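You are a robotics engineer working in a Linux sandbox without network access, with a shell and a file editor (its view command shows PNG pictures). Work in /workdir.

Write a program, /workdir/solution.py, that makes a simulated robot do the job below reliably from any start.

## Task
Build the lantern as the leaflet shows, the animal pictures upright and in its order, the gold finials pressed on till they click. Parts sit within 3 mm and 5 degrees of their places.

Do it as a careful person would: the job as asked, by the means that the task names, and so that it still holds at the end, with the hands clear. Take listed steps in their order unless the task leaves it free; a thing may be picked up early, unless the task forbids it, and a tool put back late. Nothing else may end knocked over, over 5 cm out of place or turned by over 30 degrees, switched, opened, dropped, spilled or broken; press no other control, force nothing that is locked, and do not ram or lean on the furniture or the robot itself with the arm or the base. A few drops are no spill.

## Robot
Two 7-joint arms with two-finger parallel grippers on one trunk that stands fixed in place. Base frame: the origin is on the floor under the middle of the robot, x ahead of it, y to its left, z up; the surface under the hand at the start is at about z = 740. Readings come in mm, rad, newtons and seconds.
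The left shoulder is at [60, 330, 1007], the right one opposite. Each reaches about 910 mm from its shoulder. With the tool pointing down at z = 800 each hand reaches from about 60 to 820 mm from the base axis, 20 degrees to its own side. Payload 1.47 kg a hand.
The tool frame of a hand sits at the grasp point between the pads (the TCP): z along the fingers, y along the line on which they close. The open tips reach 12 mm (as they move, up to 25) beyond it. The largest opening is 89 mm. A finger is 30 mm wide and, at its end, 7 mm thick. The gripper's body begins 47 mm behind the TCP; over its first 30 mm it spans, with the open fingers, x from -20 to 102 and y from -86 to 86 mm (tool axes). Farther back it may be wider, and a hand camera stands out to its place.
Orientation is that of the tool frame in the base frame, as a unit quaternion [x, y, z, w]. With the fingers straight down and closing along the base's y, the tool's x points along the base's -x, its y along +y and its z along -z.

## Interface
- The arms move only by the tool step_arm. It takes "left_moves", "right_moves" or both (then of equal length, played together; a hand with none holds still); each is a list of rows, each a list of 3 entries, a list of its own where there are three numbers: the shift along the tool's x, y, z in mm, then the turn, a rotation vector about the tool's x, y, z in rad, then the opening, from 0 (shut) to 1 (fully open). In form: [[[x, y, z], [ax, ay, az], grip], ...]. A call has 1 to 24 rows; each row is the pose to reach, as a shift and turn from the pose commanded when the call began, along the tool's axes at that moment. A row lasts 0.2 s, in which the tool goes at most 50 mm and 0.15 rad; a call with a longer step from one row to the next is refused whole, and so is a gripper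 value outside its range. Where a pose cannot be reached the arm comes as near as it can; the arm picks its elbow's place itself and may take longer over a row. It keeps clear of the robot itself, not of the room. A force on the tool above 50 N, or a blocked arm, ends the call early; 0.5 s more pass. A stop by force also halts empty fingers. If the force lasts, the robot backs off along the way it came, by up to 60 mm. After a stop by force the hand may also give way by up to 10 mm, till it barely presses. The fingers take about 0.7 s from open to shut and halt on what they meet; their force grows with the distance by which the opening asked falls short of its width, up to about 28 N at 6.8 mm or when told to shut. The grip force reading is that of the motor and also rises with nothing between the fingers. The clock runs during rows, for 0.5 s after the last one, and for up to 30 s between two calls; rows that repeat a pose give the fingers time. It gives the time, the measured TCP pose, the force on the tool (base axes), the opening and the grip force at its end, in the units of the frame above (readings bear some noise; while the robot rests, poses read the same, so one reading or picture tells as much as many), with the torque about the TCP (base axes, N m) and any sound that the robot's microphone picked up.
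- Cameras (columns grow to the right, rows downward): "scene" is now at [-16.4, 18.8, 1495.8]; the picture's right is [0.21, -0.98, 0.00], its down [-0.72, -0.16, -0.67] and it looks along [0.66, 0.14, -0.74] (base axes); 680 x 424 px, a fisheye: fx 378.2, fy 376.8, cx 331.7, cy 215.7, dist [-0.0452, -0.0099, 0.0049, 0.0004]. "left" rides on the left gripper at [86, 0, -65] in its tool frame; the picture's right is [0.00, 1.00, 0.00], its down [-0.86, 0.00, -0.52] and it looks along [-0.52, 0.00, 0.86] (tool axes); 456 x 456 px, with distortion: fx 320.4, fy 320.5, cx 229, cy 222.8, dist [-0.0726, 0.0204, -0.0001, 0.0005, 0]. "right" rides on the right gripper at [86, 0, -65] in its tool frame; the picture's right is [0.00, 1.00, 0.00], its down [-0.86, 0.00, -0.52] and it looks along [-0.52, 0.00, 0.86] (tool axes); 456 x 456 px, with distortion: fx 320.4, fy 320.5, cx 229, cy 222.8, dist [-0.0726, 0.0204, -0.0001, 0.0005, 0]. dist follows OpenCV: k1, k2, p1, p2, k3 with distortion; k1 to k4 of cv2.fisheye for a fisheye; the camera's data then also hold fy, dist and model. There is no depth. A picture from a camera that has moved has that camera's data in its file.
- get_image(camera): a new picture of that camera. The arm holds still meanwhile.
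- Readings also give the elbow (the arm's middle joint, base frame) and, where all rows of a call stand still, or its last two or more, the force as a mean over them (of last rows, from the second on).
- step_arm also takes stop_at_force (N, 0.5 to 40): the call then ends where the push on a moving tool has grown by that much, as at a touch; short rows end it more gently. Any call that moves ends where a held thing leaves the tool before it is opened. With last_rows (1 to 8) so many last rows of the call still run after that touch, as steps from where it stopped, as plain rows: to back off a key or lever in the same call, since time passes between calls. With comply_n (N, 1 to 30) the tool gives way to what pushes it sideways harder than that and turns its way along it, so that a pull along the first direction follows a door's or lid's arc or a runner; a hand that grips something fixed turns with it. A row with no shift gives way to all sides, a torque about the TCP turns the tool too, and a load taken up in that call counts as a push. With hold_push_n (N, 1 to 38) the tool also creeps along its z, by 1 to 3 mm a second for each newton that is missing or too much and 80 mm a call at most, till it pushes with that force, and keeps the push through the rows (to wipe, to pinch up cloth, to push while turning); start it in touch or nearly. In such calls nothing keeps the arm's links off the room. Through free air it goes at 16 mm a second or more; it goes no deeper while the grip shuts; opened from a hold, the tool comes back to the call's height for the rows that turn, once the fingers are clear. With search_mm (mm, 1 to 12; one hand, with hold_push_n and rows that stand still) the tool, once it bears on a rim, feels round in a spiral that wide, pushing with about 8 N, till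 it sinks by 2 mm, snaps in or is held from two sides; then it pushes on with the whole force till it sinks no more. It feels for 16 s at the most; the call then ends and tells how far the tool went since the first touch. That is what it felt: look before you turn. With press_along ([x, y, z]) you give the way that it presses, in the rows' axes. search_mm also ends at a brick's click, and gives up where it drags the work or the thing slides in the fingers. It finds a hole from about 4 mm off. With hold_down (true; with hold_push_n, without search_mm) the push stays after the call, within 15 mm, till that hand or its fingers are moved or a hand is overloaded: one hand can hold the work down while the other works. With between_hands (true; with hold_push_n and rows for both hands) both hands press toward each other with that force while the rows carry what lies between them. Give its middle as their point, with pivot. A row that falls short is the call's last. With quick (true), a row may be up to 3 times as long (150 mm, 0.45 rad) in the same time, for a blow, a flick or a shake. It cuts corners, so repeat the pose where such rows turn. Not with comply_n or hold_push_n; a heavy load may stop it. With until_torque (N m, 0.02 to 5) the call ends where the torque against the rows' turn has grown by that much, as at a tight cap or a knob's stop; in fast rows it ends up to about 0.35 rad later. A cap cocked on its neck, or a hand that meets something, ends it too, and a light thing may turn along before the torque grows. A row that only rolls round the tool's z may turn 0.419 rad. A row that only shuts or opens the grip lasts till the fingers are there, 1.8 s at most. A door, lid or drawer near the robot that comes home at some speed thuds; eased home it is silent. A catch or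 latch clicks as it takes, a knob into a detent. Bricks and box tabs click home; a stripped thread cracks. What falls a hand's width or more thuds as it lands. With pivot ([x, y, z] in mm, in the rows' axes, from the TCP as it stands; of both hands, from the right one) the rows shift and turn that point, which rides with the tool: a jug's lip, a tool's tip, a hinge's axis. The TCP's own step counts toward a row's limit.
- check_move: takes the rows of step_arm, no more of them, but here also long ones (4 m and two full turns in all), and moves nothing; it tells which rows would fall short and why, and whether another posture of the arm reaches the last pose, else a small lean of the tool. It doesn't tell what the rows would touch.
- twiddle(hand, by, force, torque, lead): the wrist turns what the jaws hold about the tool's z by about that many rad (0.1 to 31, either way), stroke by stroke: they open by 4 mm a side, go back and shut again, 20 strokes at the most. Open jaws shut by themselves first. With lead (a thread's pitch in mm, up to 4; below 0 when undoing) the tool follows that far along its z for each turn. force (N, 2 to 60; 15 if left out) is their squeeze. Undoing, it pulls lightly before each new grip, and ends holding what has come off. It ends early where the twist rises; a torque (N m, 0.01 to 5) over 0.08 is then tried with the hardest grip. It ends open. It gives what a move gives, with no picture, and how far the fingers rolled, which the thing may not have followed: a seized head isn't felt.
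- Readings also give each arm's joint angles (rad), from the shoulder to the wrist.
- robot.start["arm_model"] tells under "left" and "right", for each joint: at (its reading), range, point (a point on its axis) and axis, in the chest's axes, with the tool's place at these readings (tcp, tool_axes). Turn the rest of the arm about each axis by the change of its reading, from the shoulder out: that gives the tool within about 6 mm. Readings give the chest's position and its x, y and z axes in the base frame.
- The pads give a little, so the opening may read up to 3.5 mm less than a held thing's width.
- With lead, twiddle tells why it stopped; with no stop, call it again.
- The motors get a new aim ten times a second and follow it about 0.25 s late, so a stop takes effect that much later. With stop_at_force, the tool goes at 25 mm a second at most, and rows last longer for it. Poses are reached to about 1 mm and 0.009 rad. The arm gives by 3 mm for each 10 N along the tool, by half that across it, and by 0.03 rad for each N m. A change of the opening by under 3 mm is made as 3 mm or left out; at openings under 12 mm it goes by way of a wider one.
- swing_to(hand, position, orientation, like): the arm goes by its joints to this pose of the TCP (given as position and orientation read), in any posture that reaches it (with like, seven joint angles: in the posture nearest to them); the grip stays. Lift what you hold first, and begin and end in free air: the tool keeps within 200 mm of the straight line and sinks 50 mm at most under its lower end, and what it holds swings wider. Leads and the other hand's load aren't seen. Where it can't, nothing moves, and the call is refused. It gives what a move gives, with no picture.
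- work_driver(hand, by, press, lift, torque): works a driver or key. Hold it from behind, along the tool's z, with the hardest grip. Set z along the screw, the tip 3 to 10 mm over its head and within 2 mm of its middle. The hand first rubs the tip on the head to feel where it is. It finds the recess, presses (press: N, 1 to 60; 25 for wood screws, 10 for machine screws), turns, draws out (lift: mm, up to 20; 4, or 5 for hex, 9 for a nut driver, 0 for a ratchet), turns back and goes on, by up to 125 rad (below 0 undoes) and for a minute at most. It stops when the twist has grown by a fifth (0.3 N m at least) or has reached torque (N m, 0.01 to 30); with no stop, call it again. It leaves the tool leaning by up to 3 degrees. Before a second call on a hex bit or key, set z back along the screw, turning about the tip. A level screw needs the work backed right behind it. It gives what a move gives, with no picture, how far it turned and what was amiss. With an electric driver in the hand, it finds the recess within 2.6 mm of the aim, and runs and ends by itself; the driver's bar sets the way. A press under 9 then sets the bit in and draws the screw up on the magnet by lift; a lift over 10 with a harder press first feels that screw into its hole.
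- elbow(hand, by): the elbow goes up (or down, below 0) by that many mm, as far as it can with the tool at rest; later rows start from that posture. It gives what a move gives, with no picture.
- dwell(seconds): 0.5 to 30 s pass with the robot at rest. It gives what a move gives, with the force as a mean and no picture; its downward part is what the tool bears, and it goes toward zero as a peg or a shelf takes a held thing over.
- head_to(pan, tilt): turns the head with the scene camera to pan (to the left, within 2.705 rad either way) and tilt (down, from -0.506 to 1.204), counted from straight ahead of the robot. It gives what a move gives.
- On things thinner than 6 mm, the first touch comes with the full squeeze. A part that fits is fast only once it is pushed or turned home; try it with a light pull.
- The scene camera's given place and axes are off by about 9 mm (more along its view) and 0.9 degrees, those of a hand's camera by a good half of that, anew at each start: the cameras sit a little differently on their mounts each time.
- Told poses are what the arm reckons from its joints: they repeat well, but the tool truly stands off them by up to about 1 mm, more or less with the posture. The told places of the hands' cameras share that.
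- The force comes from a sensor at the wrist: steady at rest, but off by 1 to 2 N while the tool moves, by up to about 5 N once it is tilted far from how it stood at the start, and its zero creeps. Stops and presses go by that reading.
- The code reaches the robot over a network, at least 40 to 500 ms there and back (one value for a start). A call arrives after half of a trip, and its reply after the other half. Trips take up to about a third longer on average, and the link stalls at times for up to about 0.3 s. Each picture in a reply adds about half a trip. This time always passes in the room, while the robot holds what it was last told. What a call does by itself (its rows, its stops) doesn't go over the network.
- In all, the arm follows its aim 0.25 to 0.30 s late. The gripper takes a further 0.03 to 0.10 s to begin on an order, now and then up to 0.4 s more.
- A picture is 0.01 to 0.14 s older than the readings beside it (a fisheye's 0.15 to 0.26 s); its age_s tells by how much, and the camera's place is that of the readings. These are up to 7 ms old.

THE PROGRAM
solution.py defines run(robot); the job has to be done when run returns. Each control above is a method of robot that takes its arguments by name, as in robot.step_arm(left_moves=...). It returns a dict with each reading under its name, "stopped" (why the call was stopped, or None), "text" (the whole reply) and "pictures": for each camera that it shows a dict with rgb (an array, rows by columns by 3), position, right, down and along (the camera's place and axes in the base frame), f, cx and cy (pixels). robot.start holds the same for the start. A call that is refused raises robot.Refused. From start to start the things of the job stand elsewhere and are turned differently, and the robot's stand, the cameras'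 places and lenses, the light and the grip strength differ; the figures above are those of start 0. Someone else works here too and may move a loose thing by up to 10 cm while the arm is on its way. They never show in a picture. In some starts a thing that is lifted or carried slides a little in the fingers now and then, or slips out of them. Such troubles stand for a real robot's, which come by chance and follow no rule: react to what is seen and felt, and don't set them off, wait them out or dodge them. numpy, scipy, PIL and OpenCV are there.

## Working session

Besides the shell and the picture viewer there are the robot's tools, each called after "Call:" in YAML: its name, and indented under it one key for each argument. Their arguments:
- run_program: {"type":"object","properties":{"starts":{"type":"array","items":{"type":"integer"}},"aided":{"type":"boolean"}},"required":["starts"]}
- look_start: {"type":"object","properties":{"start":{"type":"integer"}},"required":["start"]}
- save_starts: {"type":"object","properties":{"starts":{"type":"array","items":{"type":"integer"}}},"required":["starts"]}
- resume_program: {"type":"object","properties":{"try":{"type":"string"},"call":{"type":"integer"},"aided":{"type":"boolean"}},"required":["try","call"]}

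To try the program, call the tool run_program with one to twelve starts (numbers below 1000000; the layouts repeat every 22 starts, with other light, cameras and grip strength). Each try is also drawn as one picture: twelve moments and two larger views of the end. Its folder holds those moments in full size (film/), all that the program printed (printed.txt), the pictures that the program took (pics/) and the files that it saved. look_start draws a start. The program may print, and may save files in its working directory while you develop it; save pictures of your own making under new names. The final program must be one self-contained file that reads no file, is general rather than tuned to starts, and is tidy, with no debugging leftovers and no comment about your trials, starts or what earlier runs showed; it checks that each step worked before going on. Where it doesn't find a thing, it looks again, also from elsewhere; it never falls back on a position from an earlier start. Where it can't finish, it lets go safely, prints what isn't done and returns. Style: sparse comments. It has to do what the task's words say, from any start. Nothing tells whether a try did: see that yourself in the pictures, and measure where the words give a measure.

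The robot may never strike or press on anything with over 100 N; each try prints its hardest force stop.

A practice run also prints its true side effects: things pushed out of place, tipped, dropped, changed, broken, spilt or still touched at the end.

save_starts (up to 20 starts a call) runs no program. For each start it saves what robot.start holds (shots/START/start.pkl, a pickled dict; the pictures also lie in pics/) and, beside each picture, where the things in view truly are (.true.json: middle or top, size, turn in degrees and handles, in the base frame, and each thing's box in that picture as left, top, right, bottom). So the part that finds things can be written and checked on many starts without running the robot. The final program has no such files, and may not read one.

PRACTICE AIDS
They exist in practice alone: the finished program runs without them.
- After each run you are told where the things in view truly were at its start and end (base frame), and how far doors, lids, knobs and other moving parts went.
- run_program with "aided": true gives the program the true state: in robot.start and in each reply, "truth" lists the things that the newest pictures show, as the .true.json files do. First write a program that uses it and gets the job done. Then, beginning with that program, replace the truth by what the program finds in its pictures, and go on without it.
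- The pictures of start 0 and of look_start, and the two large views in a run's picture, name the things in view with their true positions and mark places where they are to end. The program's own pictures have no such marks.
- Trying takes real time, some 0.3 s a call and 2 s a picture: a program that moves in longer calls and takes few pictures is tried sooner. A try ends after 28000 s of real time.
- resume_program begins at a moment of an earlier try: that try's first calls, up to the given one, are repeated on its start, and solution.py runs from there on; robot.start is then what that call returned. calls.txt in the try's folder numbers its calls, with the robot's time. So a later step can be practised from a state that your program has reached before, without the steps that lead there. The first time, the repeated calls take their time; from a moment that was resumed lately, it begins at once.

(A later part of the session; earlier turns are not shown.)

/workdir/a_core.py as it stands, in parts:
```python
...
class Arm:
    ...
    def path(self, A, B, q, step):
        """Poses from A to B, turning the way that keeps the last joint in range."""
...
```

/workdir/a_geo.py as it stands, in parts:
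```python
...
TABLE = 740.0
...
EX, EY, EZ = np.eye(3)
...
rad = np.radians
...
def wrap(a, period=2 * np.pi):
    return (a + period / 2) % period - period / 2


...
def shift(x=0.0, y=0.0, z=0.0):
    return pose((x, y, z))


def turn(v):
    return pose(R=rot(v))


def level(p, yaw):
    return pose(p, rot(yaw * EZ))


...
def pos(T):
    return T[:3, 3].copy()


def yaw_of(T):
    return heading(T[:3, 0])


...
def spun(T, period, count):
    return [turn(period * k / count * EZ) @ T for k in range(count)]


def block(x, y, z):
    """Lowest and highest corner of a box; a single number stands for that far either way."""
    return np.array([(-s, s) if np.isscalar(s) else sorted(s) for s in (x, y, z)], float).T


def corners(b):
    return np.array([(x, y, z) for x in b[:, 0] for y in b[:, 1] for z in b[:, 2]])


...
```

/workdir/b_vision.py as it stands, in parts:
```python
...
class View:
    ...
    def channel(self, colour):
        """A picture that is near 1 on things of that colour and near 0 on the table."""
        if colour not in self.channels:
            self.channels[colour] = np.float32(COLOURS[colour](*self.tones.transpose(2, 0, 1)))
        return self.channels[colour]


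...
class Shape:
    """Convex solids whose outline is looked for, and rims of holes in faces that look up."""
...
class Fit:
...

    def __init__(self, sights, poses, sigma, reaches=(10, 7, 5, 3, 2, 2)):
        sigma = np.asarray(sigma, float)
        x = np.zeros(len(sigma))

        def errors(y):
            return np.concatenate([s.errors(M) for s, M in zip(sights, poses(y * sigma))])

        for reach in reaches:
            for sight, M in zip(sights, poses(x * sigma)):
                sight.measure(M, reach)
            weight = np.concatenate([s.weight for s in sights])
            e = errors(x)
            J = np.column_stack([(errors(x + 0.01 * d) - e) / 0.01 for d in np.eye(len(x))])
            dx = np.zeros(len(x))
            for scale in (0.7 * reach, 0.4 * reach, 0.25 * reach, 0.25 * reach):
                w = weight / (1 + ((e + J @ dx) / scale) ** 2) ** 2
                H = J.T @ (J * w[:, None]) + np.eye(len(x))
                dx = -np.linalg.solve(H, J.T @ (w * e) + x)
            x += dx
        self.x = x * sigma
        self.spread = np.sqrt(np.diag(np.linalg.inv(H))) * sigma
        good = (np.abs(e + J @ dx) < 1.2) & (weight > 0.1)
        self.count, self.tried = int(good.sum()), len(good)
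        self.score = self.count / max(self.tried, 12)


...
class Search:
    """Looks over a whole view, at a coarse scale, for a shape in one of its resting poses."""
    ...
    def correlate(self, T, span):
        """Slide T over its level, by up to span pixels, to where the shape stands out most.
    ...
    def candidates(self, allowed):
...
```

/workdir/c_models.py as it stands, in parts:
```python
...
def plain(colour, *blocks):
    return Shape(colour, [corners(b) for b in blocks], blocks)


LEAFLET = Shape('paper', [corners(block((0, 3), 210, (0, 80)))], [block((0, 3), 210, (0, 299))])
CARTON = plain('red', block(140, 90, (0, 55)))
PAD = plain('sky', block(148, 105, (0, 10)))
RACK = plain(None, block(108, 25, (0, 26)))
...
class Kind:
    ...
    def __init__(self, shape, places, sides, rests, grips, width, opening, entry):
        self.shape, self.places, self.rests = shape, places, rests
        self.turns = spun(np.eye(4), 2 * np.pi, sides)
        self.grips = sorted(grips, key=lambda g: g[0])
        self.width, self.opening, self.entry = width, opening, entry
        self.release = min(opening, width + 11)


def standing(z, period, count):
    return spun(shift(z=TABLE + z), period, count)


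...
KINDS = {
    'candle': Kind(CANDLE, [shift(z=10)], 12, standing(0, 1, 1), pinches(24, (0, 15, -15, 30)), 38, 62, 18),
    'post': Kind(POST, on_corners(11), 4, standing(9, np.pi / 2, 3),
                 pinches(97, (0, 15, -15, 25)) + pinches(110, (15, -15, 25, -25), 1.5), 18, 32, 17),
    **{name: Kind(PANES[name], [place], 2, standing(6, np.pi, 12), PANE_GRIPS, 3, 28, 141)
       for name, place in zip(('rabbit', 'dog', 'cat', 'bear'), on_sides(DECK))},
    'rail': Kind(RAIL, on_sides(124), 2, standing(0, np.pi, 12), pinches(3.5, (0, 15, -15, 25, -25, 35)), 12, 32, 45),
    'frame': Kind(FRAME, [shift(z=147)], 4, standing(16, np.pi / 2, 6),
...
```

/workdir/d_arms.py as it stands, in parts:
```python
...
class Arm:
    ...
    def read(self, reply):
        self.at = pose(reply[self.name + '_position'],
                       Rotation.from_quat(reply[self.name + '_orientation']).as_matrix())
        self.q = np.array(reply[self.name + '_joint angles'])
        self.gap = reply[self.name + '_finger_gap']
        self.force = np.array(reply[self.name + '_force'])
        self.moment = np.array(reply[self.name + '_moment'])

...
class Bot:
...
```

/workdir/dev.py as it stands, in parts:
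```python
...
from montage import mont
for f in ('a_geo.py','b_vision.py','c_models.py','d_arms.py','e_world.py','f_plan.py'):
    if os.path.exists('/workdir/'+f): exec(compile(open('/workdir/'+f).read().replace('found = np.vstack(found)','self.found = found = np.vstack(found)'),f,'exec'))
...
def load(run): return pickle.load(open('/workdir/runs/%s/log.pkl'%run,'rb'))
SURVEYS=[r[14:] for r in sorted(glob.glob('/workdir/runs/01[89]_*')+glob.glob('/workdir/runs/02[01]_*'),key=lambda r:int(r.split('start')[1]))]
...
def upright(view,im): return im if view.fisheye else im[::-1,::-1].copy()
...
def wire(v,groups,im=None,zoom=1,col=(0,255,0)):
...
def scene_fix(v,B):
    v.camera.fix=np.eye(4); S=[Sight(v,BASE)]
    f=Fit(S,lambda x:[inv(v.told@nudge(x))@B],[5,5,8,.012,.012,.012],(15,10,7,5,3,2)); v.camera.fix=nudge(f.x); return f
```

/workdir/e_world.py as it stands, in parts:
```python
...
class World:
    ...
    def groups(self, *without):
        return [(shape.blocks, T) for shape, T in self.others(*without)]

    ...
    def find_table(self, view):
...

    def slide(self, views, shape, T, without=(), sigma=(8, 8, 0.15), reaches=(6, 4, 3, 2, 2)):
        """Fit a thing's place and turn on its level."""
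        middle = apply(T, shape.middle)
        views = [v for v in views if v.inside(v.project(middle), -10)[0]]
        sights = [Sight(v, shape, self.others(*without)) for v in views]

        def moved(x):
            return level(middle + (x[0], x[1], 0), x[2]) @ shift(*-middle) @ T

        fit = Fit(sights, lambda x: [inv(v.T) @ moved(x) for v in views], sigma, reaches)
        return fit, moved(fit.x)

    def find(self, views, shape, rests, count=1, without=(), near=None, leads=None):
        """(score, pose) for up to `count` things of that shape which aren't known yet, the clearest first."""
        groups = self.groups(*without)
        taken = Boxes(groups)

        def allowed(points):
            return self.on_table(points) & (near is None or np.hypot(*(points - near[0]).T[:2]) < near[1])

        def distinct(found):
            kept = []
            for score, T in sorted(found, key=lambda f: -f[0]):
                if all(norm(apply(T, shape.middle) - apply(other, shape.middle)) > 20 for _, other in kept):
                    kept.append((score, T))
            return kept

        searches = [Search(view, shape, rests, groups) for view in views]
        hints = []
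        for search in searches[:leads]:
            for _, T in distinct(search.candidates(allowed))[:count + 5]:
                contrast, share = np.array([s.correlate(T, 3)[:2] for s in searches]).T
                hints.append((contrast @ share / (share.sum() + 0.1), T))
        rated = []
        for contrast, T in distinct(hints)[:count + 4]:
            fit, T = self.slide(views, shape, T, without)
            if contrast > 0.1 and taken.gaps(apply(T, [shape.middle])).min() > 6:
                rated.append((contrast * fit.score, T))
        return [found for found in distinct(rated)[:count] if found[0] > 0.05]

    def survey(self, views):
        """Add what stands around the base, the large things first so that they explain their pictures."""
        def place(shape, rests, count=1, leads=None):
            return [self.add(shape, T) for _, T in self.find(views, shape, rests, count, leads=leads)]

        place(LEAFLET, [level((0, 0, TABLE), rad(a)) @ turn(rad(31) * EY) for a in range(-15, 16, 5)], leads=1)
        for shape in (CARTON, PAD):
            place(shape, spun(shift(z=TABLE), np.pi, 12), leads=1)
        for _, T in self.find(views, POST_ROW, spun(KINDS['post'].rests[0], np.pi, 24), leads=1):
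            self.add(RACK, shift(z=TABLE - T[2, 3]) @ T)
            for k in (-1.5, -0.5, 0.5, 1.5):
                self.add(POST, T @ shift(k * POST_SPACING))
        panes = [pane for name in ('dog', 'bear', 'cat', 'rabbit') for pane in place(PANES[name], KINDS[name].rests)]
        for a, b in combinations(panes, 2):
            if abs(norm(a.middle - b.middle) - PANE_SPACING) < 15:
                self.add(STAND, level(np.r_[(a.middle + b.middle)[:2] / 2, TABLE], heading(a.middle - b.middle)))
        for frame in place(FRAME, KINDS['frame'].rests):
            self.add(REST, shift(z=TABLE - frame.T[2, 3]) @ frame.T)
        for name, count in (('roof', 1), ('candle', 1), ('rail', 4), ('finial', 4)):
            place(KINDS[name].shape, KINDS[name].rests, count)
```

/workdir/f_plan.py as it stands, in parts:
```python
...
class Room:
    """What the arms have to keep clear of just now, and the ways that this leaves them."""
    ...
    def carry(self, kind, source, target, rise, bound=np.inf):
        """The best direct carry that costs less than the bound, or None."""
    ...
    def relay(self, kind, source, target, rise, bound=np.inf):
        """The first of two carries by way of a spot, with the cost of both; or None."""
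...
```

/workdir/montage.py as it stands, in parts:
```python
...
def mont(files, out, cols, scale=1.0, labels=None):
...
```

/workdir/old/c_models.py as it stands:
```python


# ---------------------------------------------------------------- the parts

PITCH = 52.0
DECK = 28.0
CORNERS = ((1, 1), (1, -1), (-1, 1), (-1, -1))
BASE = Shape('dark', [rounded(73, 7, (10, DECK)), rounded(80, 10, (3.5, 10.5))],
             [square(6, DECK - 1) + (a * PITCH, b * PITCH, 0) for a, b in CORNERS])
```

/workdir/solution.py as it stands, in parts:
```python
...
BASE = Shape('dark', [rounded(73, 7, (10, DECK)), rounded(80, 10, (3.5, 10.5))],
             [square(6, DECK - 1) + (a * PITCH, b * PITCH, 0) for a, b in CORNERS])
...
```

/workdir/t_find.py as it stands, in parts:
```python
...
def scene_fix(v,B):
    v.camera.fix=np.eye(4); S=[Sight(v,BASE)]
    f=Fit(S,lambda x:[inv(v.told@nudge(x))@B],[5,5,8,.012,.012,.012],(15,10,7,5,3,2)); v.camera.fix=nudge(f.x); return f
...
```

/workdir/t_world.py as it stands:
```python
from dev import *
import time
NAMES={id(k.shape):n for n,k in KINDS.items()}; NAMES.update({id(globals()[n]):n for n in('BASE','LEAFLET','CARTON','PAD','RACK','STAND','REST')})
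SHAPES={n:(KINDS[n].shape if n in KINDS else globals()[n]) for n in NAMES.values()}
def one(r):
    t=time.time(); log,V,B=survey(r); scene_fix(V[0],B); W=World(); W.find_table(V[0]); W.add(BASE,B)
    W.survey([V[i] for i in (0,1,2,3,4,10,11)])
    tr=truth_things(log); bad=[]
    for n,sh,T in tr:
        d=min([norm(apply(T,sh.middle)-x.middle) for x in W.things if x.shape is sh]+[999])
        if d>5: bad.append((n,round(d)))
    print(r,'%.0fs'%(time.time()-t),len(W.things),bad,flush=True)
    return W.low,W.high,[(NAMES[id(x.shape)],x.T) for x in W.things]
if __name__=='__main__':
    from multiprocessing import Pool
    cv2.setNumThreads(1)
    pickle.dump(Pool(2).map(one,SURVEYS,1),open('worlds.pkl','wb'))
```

```bash
cd /workdir && cat > /tmp/a.py <<'E'
import sys; sys.path.insert(0,'/workdir')
from t_world import *
import collections
Ws=pickle.load(open('worlds.pkl','rb')); ims=[]
for r,(lo,hi,th) in zip(SURVEYS,Ws):
    if len(th)<27:
        print(r,collections.Counter(n for n,_ in th))
        log,V,B=survey(r)
        for i in (3,4,10,11): ims.append(upright(V[i],wire(V[i],[(SHAPES[n].blocks,T) for n,T in th if n in('finial',)])))
mont(ims,'/tmp/m.png',5,0.8)
E
python3 /tmp/a.py | cut -c1-120
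```

```text
020_start225 Counter({'post': 4, 'rail': 4, 'finial': 4, 'STAND': 2, 'BASE': 1, 'CARTON': 1, 'PAD': 1, 'RACK': 1, 'dog':
020_start226 Counter({'post': 4, 'rail': 4, 'finial': 4, 'STAND': 2, 'BASE': 1, 'CARTON': 1, 'PAD': 1, 'RACK': 1, 'dog':
020_start228 Counter({'post': 4, 'rail': 4, 'finial': 4, 'STAND': 2, 'BASE': 1, 'CARTON': 1, 'PAD': 1, 'RACK': 1, 'dog':
021_start235 Counter({'post': 4, 'rail': 4, 'finial': 4, 'STAND': 2, 'BASE': 1, 'CARTON': 1, 'PAD': 1, 'RACK': 1, 'dog':
021_start236 Counter({'post': 4, 'rail': 4, 'finial': 4, 'STAND': 2, 'BASE': 1, 'CARTON': 1, 'PAD': 1, 'RACK': 1, 'dog':
```

View /tmp/m.png

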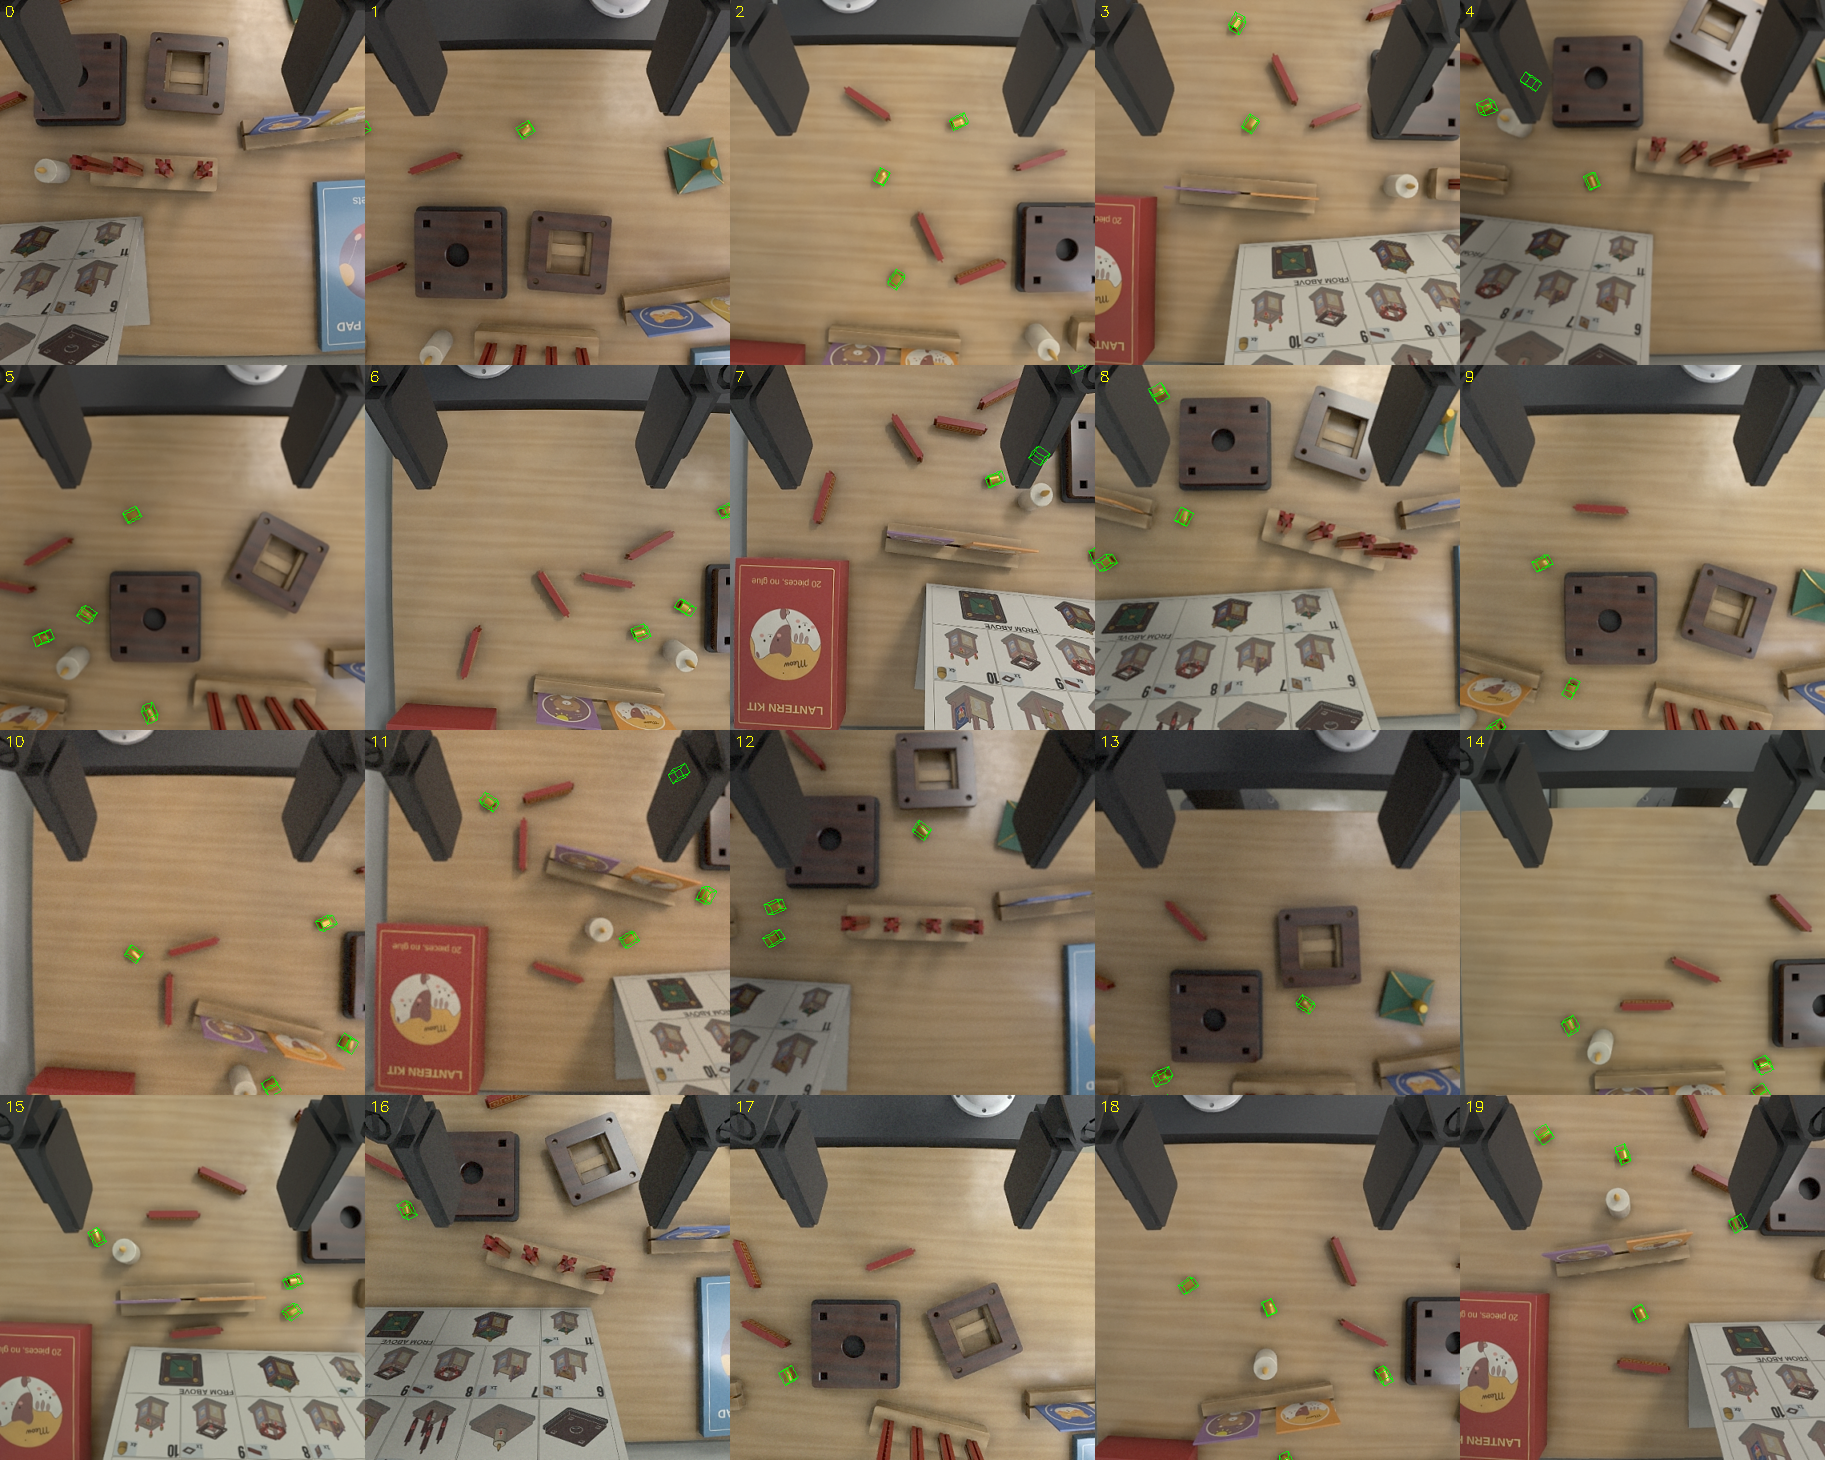

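```bash
cd /workdir && cat > /tmp/a.py <<'E'
import sys; sys.path.insert(0,'/workdir')
from t_world import *
ims=[]
for i in (5,6,8,15,16,3):
    log,V,B=survey(SURVEYS[i]); scene_fix(V[0],B); W=World(); W.find_table(V[0]); W.add(BASE,B)
    views=[V[i] for i in (0,1,2,3,4,10,11)]
    for sh in (LEAFLET,Shape('paper',[corners(LEAFLET.blocks[0])],LEAFLET.blocks)):
        S=[Search(v,sh,[level((0, 0, TABLE), rad(a)) @ turn(rad(31) * EY) for a in range(-15, 16, 5)],W.groups()) for v in views]
        C=sorted(S[0].candidates(W.on_table),key=lambda c:-c[0]); s=''
        for c,T in C[:5]:
            con,share=np.array([s.correlate(T,3)[:2] for s in S]).T
            s+=' | %s %.2f %.2f %.2f'%((pos(T)-pos(B))[:2].round(),c,con@share/(share.sum()+.1),W.slide(views,sh,T)[0].score)
        print(i,S[0].shrink,len(C),s)
    ims.append(cv2.cvtColor(np.uint8(np.clip(V[0].channel('paper'),0,1)*255),cv2.COLOR_GRAY2BGR))
mont(ims,'/tmp/m.png',3,0.8)
E
python3 /tmp/a.py
```

```text
5 3 6  | [271. -98.] 0.32 0.30 0.12 | [ 270. -104.] 0.31 0.31 0.13 | [ 266. -110.] 0.29 0.27 0.20 | [ 284. -154.] 0.29 0.22 0.13 | [ 278. -108.] 0.29 0.28 0.17
5 4 4  | [ 258. -115.] 0.25 0.22 0.59 | [ 259. -101.] 0.25 0.23 0.59 | [271. -98.] 0.24 0.20 0.09 | [ 270. -156.] 0.22 0.17 0.25
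6 3 6  | [ 262. -124.] 0.32 0.25 0.17 | [ 266. -119.] 0.31 0.25 0.18 | [ 274. -120.] 0.31 0.27 0.17 | [ 263. -126.] 0.31 0.26 0.18 | [-112.  360.] 0.25 0.08 0.05
6 4 5  | [ 264. -120.] 0.27 0.23 0.64 | [ 265. -118.] 0.27 0.23 0.68 | [ 258. -117.] 0.27 0.24 0.64 | [ 253. -112.] 0.26 0.24 0.64 | [ 254. -123.] 0.26 0.24 0.64
8 3 5  | [274. -33.] 0.33 0.25 0.17 | [279. -29.] 0.31 0.23 0.20 | [269. -24.] 0.30 0.22 0.39 | [270. -32.] 0.30 0.24 0.22 | [280. -30.] 0.30 0.25 0.16
8 4 5  | [282. -19.] 0.26 0.21 0.26 | [271. -29.] 0.26 0.22 0.62 | [265. -35.] 0.26 0.22 0.64 | [280. -26.] 0.25 0.22 0.30 | [261. -33.] 0.25 0.22 0.64
15 3 7  | [ 269. -189.] 0.36 0.26 0.11 | [ 262. -190.] 0.34 0.27 0.19 | [ 256. -194.] 0.34 0.25 0.18 | [ 265. -183.] 0.33 0.25 0.19 | [ 265. -183.] 0.32 0.26 0.14
15 4 5  | [ 268. -190.] 0.32 0.24 0.20 | [ 255. -191.] 0.30 0.25 0.59 | [ 266. -189.] 0.30 0.25 0.20 | [ 250. -181.] 0.30 0.26 0.59 | [ 252. -197.] 0.27 0.25 0.32
16 3 5  | [316.  -4.] 0.23 0.14 0.19 | [316.   6.] 0.22 0.13 0.16 | [279.  -7.] 0.22 0.13 0.15 | [249. -77.] 0.21 0.23 0.08 | [247. -85.] 0.20 0.19 0.15
16 4 5  | [243.   5.] 0.26 0.23 0.63 | [267.  16.] 0.26 0.21 0.13 | [265.  10.] 0.26 0.20 0.09 | [234.  -2.] 0.26 0.23 0.63 | [262.   6.] 0.26 0.19 0.12
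3 3 4  | [281. -70.] 0.32 0.33 0.18 | [275. -68.] 0.32 0.32 0.24 | [280. -67.] 0.31 0.34 0.17 | [277. -71.] 0.30 0.34 0.24
3 4 4  | [272. -68.] 0.29 0.25 0.70 | [281. -71.] 0.28 0.24 0.70 | [282. -73.] 0.28 0.24 0.70 | [282. -78.] 0.28 0.24 0.70
```

View /tmp/m.png

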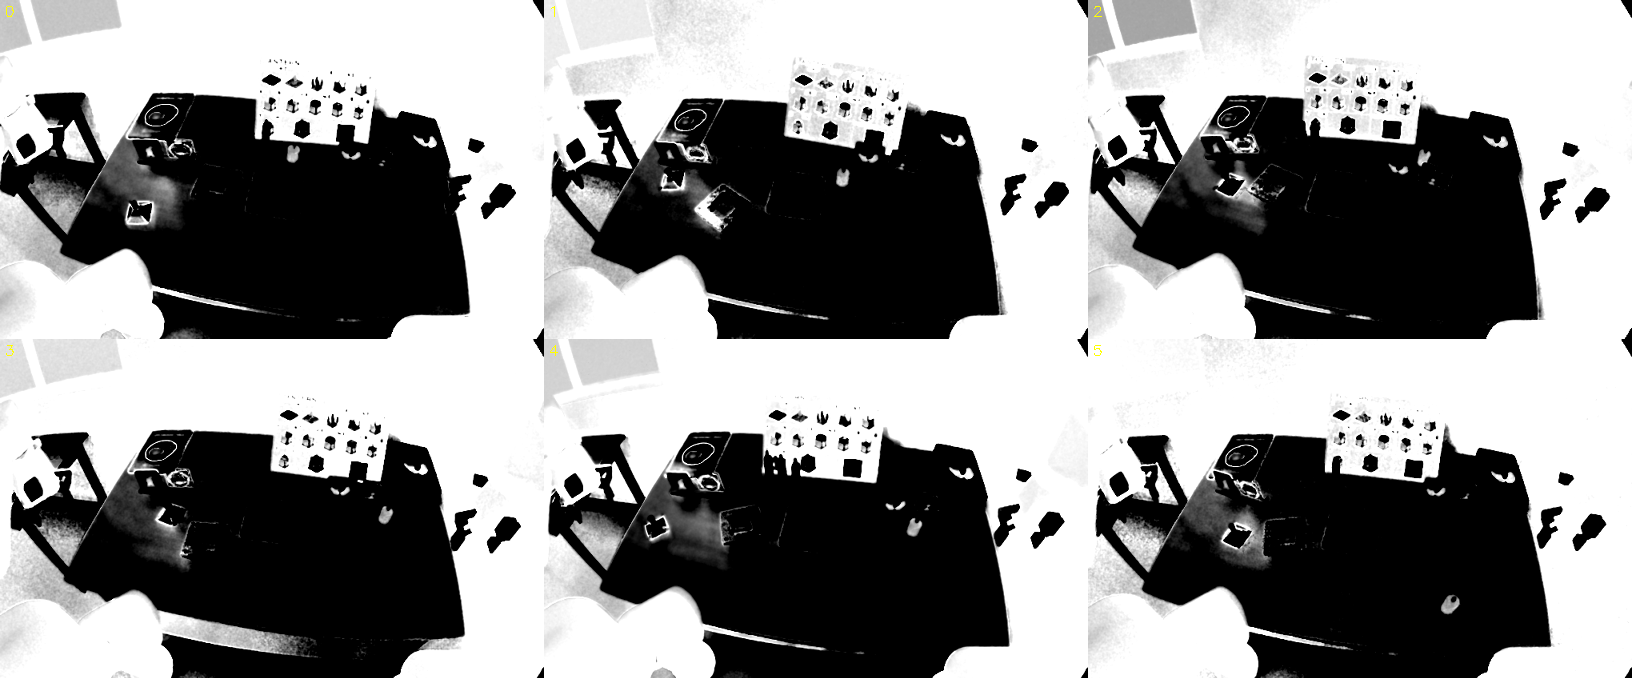

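```bash
cd /workdir && python3 - <<'E'
s=open('c_models.py').read()
s=s.replace("LEAFLET = Shape('paper', [corners(block((0, 3), 210, (0, 80)))], [block((0, 3), 210, (0, 299))])","LEAFLET = plain('paper', block((0, 3), 210, (0, 299)))")
open('c_models.py','w').write(s)
s=open('e_world.py').read()
s=s.replace("def slide(self, views, shape, T, without=(), sigma=(8, 8, 0.15), reaches=(6, 4, 3, 2, 2)):","def slide(self, views, shape, T, without=(), reach=6, sigma=(10, 10, 0.2)):")
s=s.replace("sigma, reaches)\n","sigma, reach)\n")
s=s.replace("fit, T = self.slide(views, shape, T, without)\n","fit, T = self.slide(views, shape, T, without, 6 * max(s.shrink for s in searches))\n")
s=s.replace("spun(KINDS['post'].rests[0], np.pi, 24), leads=1)","standing(9, np.pi, 24), leads=4)")
s=s.replace("spun(shift(z=TABLE), np.pi, 12)","standing(0, np.pi, 12)")
open('e_world.py','w').write(s)
s=open('b_vision.py').read()
s=s.replace("def __init__(self, sights, poses, sigma, reaches=(10, 7, 5, 3, 2, 2)):","def __init__(self, sights, poses, sigma, reach):")
s=s.replace("        for reach in reaches:\n","        for reach in [r for r in (30, 22, 15, 10, 7, 5, 3, 2, 2) if r <= reach + 1]:\n")
open('b_vision.py','w').write(s)
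s=open('dev.py').read()
s=s.replace("(15,10,7,5,3,2))","15)")
open('dev.py','w').write(s)
E
export OMP_NUM_THREADS=1 OPENBLAS_NUM_THREADS=1; time timeout 575 python3 t_world.py
```

```text
018_start220 50s 27 [('rail', 112), ('rail', 87)]
018_start221 58s 27 []
019_start222 45s 27 [('rail', 121), ('rail', 225)]
019_start223 49s 27 []
020_start224 39s 27 []
020_start225 34s 27 []
020_start226 32s 27 []
020_start227 43s 27 []
020_start228 40s 27 []
020_start229 49s 27 []
020_start230 41s 27 [('rail', 315), ('rail', 352), ('rail', 232)]
020_start231 36s 27 [('rail', 6)]
020_start232 38s 27 []
021_start233 34s 27 [('rail', 284), ('cat', 6), ('rail', 5), ('bear', 8), ('rail', 112)]
021_start234 40s 27 [('finial', 7)]
021_start235 43s 27 []
021_start236 49s 27 [('rail', 319)]
021_start237 56s 27 []
021_start238 59s 27 []
021_start239 55s 27 [('rabbit', 6)]
021_start240 52s 27 []
021_start241 64s 27 []
real	8m41.995s
user	14m53.404s
sys	0m27.641s
```

```bash
cd /workdir && cat > /tmp/a.py <<'E'
import sys; sys.path.insert(0,'/workdir')
from t_world import *
Ws=pickle.load(open('worlds.pkl','rb'))
for r,(lo,hi,th) in zip(SURVEYS,Ws):
    B=pos(th[0][1]); print(r[-3:],' '.join('%s %d,%d/%d'%(n[:4],*(pos(T)-B)[:2],np.degrees(wrap(yaw_of(T),np.pi))) for n,T in th if n in('LEAFLET','CARTON','PAD') or (n=='rail' and r[-3:] in('220','222','230','233','236'))))
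E
python3 /tmp/a.py
```

```text
220 LEAF 260,-91/0 CART 340,-552/-2 PAD 337,521/2 rail 186,-604/89 rail -62,-401/-8 rail -65,-291/3 rail 189,-499/88
221 LEAF 255,-33/-3 CART 321,-552/-1 PAD 334,520/2
222 LEAF 253,-166/0 CART 333,-549/0 PAD 319,522/3 rail -186,-356/87 rail 187,-510/87 rail -21,-187/-1 rail 183,-607/89
223 LEAF 264,-66/0 CART 321,-553/-1 PAD 335,521/2
224 LEAF 266,-124/1 CART 321,-545/-2 PAD 335,522/2
225 LEAF 251,-102/3 CART 323,-554/-2 PAD 323,518/2
226 LEAF 246,-112/-6 CART 321,-553/-2 PAD 321,519/3
227 LEAF 270,-109/-2 CART 321,-554/-2 PAD 336,519/2
228 LEAF 261,-24/3 CART 319,-555/-2 PAD 335,521/3
229 LEAF 254,-223/1 CART 321,-553/-1 PAD 321,520/3
230 LEAF 229,-179/7 CART 340,-545/-2 PAD 335,521/2 rail 143,-127/68 rail 185,-600/88 rail 186,-580/87 rail 188,-504/88
231 LEAF 259,-21/-1 CART 320,-551/-2 PAD 322,518/2
232 LEAF 269,-95/1 CART 322,-554/-2 PAD 320,520/2
233 LEAF 275,-183/0 CART 332,-551/-1 PAD 320,520/2 rail -125,-308/11 rail 178,-606/89 rail -59,-206/15 rail 181,-503/88
234 LEAF 257,-65/1 CART 324,-551/-1 PAD 321,520/3
235 LEAF 233,-180/-2 CART 319,-552/-1 PAD 321,520/2
236 LEAF 234,0/0 CART 338,-554/-1 PAD 323,520/3 rail -17,-160/62 rail -143,-198/23 rail -151,63/-69 rail 183,-583/86
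237 LEAF 251,-90/0 CART 323,-553/-1 PAD 322,520/3
238 LEAF 269,-161/2 CART 323,-552/-1 PAD 334,521/3
239 LEAF 262,-87/0 CART 323,-555/-2 PAD 335,519/3
240 LEAF 263,-141/0 CART 321,-553/-1 PAD 320,520/2
241 LEAF 239,-91/0 CART 321,-554/-2 PAD 335,520/2
```

```bash
cd /workdir && python3 - <<'E'
s=open('c_models.py').read()
s=s.replace("CARTON = plain('red', block(140, 90, (0, 55)))","CARTON = Shape('red', [corners(block(149, 93, (0, 55)))], [block(156, 100, (0, 60))])")
s=s.replace("PAD = plain('sky', block(148, 105, (0, 10)))","PAD = plain('sky', block(155, 106, (0, 10)))")
open('c_models.py','w').write(s)
s=open('t_world.py').read()
s=s.replace("Pool(2).map(one,SURVEYS,1)","Pool(int(sys.argv[1])).map(one,SURVEYS,1)")
open('t_world.py','w').write(s)
E
cat > t_plan.py <<'E'
from t_world import *
st=pickle.load(open('/workdir/shots/0/start.pkl','rb'))
class FakeRobot: start=st
def setup(i):
    lo,hi,th=pickle.load(open('worlds.pkl','rb'))[i]
    W=World(); W.low,W.high=lo,hi
    for n,T in th: W.add(SHAPES[n],T)
    return W,Bot(FakeRobot())
def desc(kind,c):
    k=[i for i,g in enumerate(kind.grips) if g[1] is c.grip][0]
    return '%s%d:%.1f'%(c.arm.name[0].upper(),k,c.cost)
def one(i):
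    W,bot=setup(i); B=W.things[0].T; out=[]; t0=time.time()
    for name,kind in KINDS.items():
        parts=[t for t in W.things if t.shape is kind.shape]; places=[B@P for P in kind.places]; s=''
        while places and parts:
            best=None; bound=np.inf; rise=kind.entry+22
            for part in parts:
                R=Room(W,bot.arms,part)
                for j,P in enumerate(places):
                    c=R.carry(kind,part.T,P,rise,bound)
                    if c: best=(c,part,j); bound=c.cost
            if best is None:
                part=parts[0]; R=Room(W,bot.arms,part); c=R.relay(kind,part.T,places[0],rise)
                if c is None: s+=' FAIL(%d,%d)'%tuple(pos(part.T)[:2]); best=(None,part,0)
                else:
                    s+=' '+desc(kind,c)+'>'; c=R.carry(kind,c.target,places[0],rise); s+=desc(kind,c); best=(c,part,0)
            else: s+=' '+desc(kind,best[0])
            c,part,j=best; parts.remove(part); part.T=places.pop(j)
        out.append(name[:3]+s)
    return '%s (%d,%d) %.0fs '%(SURVEYS[i][-3:],*pos(B)[:2],time.time()-t0)+' | '.join(out)
if __name__=='__main__':
    from multiprocessing import Pool
    cv2.setNumThreads(1)
    for o in Pool(int(sys.argv[1])).imap(one,[int(a) for a in sys.argv[2:]] or range(22)): print(o,flush=True)
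E
export OMP_NUM_THREADS=1 OPENBLAS_NUM_THREADS=1; (python3 t_world.py 1 > /tmp/world.txt 2>&1 &); timeout 500 python3 t_plan.py 1 1 14 7
```

```text
221 (540,100) 36s can R0:0.2 | pos L0:0.0 L0:0.0 L0:0.0 L0:0.0 | rab L0:0.0 | dog L0:0.0 | cat R3:2.2 | bea R3:2.2 | rai L0:0.0 L0:0.0 R0:0.4 L1:1.2 | fra L1:1.8 | fin L2:2.2 R2:2.2 R2:3.6 R0:2.2>L2:2.2 | roo L0:0.0
234 (590,149) 70s can R0:1.3 | pos L0:0.0 L0:0.4 L1:1.2 L1:1.2 | rab L0:0.1 | dog L0:0.0 | cat FAIL(713,-100) | bea FAIL(714,-218) | rai L0:0.0 L0:0.0 L0:0.8 FAIL(807,57) | fra L1:1.8 | fin L2:2.2 L2:2.6 L0:2.2>L2:2.2 L0:3.6>R2:3.6 | roo L0:0.0
227 (539,149) 55s can L0:0.2 | pos L0:0.0 L0:0.0 L0:0.0 L0:0.0 | rab L0:0.0 | dog L0:0.0 | cat L3:2.5 | bea R5:5.1 | rai L0:0.0 L0:0.0 L0:0.0 R1:1.2 | fra L1:1.8 | fin L1:2.2>L2:2.2 FAIL(747,-262) FAIL(749,52) L0:2.2>L2:2.2 | roo L0:0.0
```

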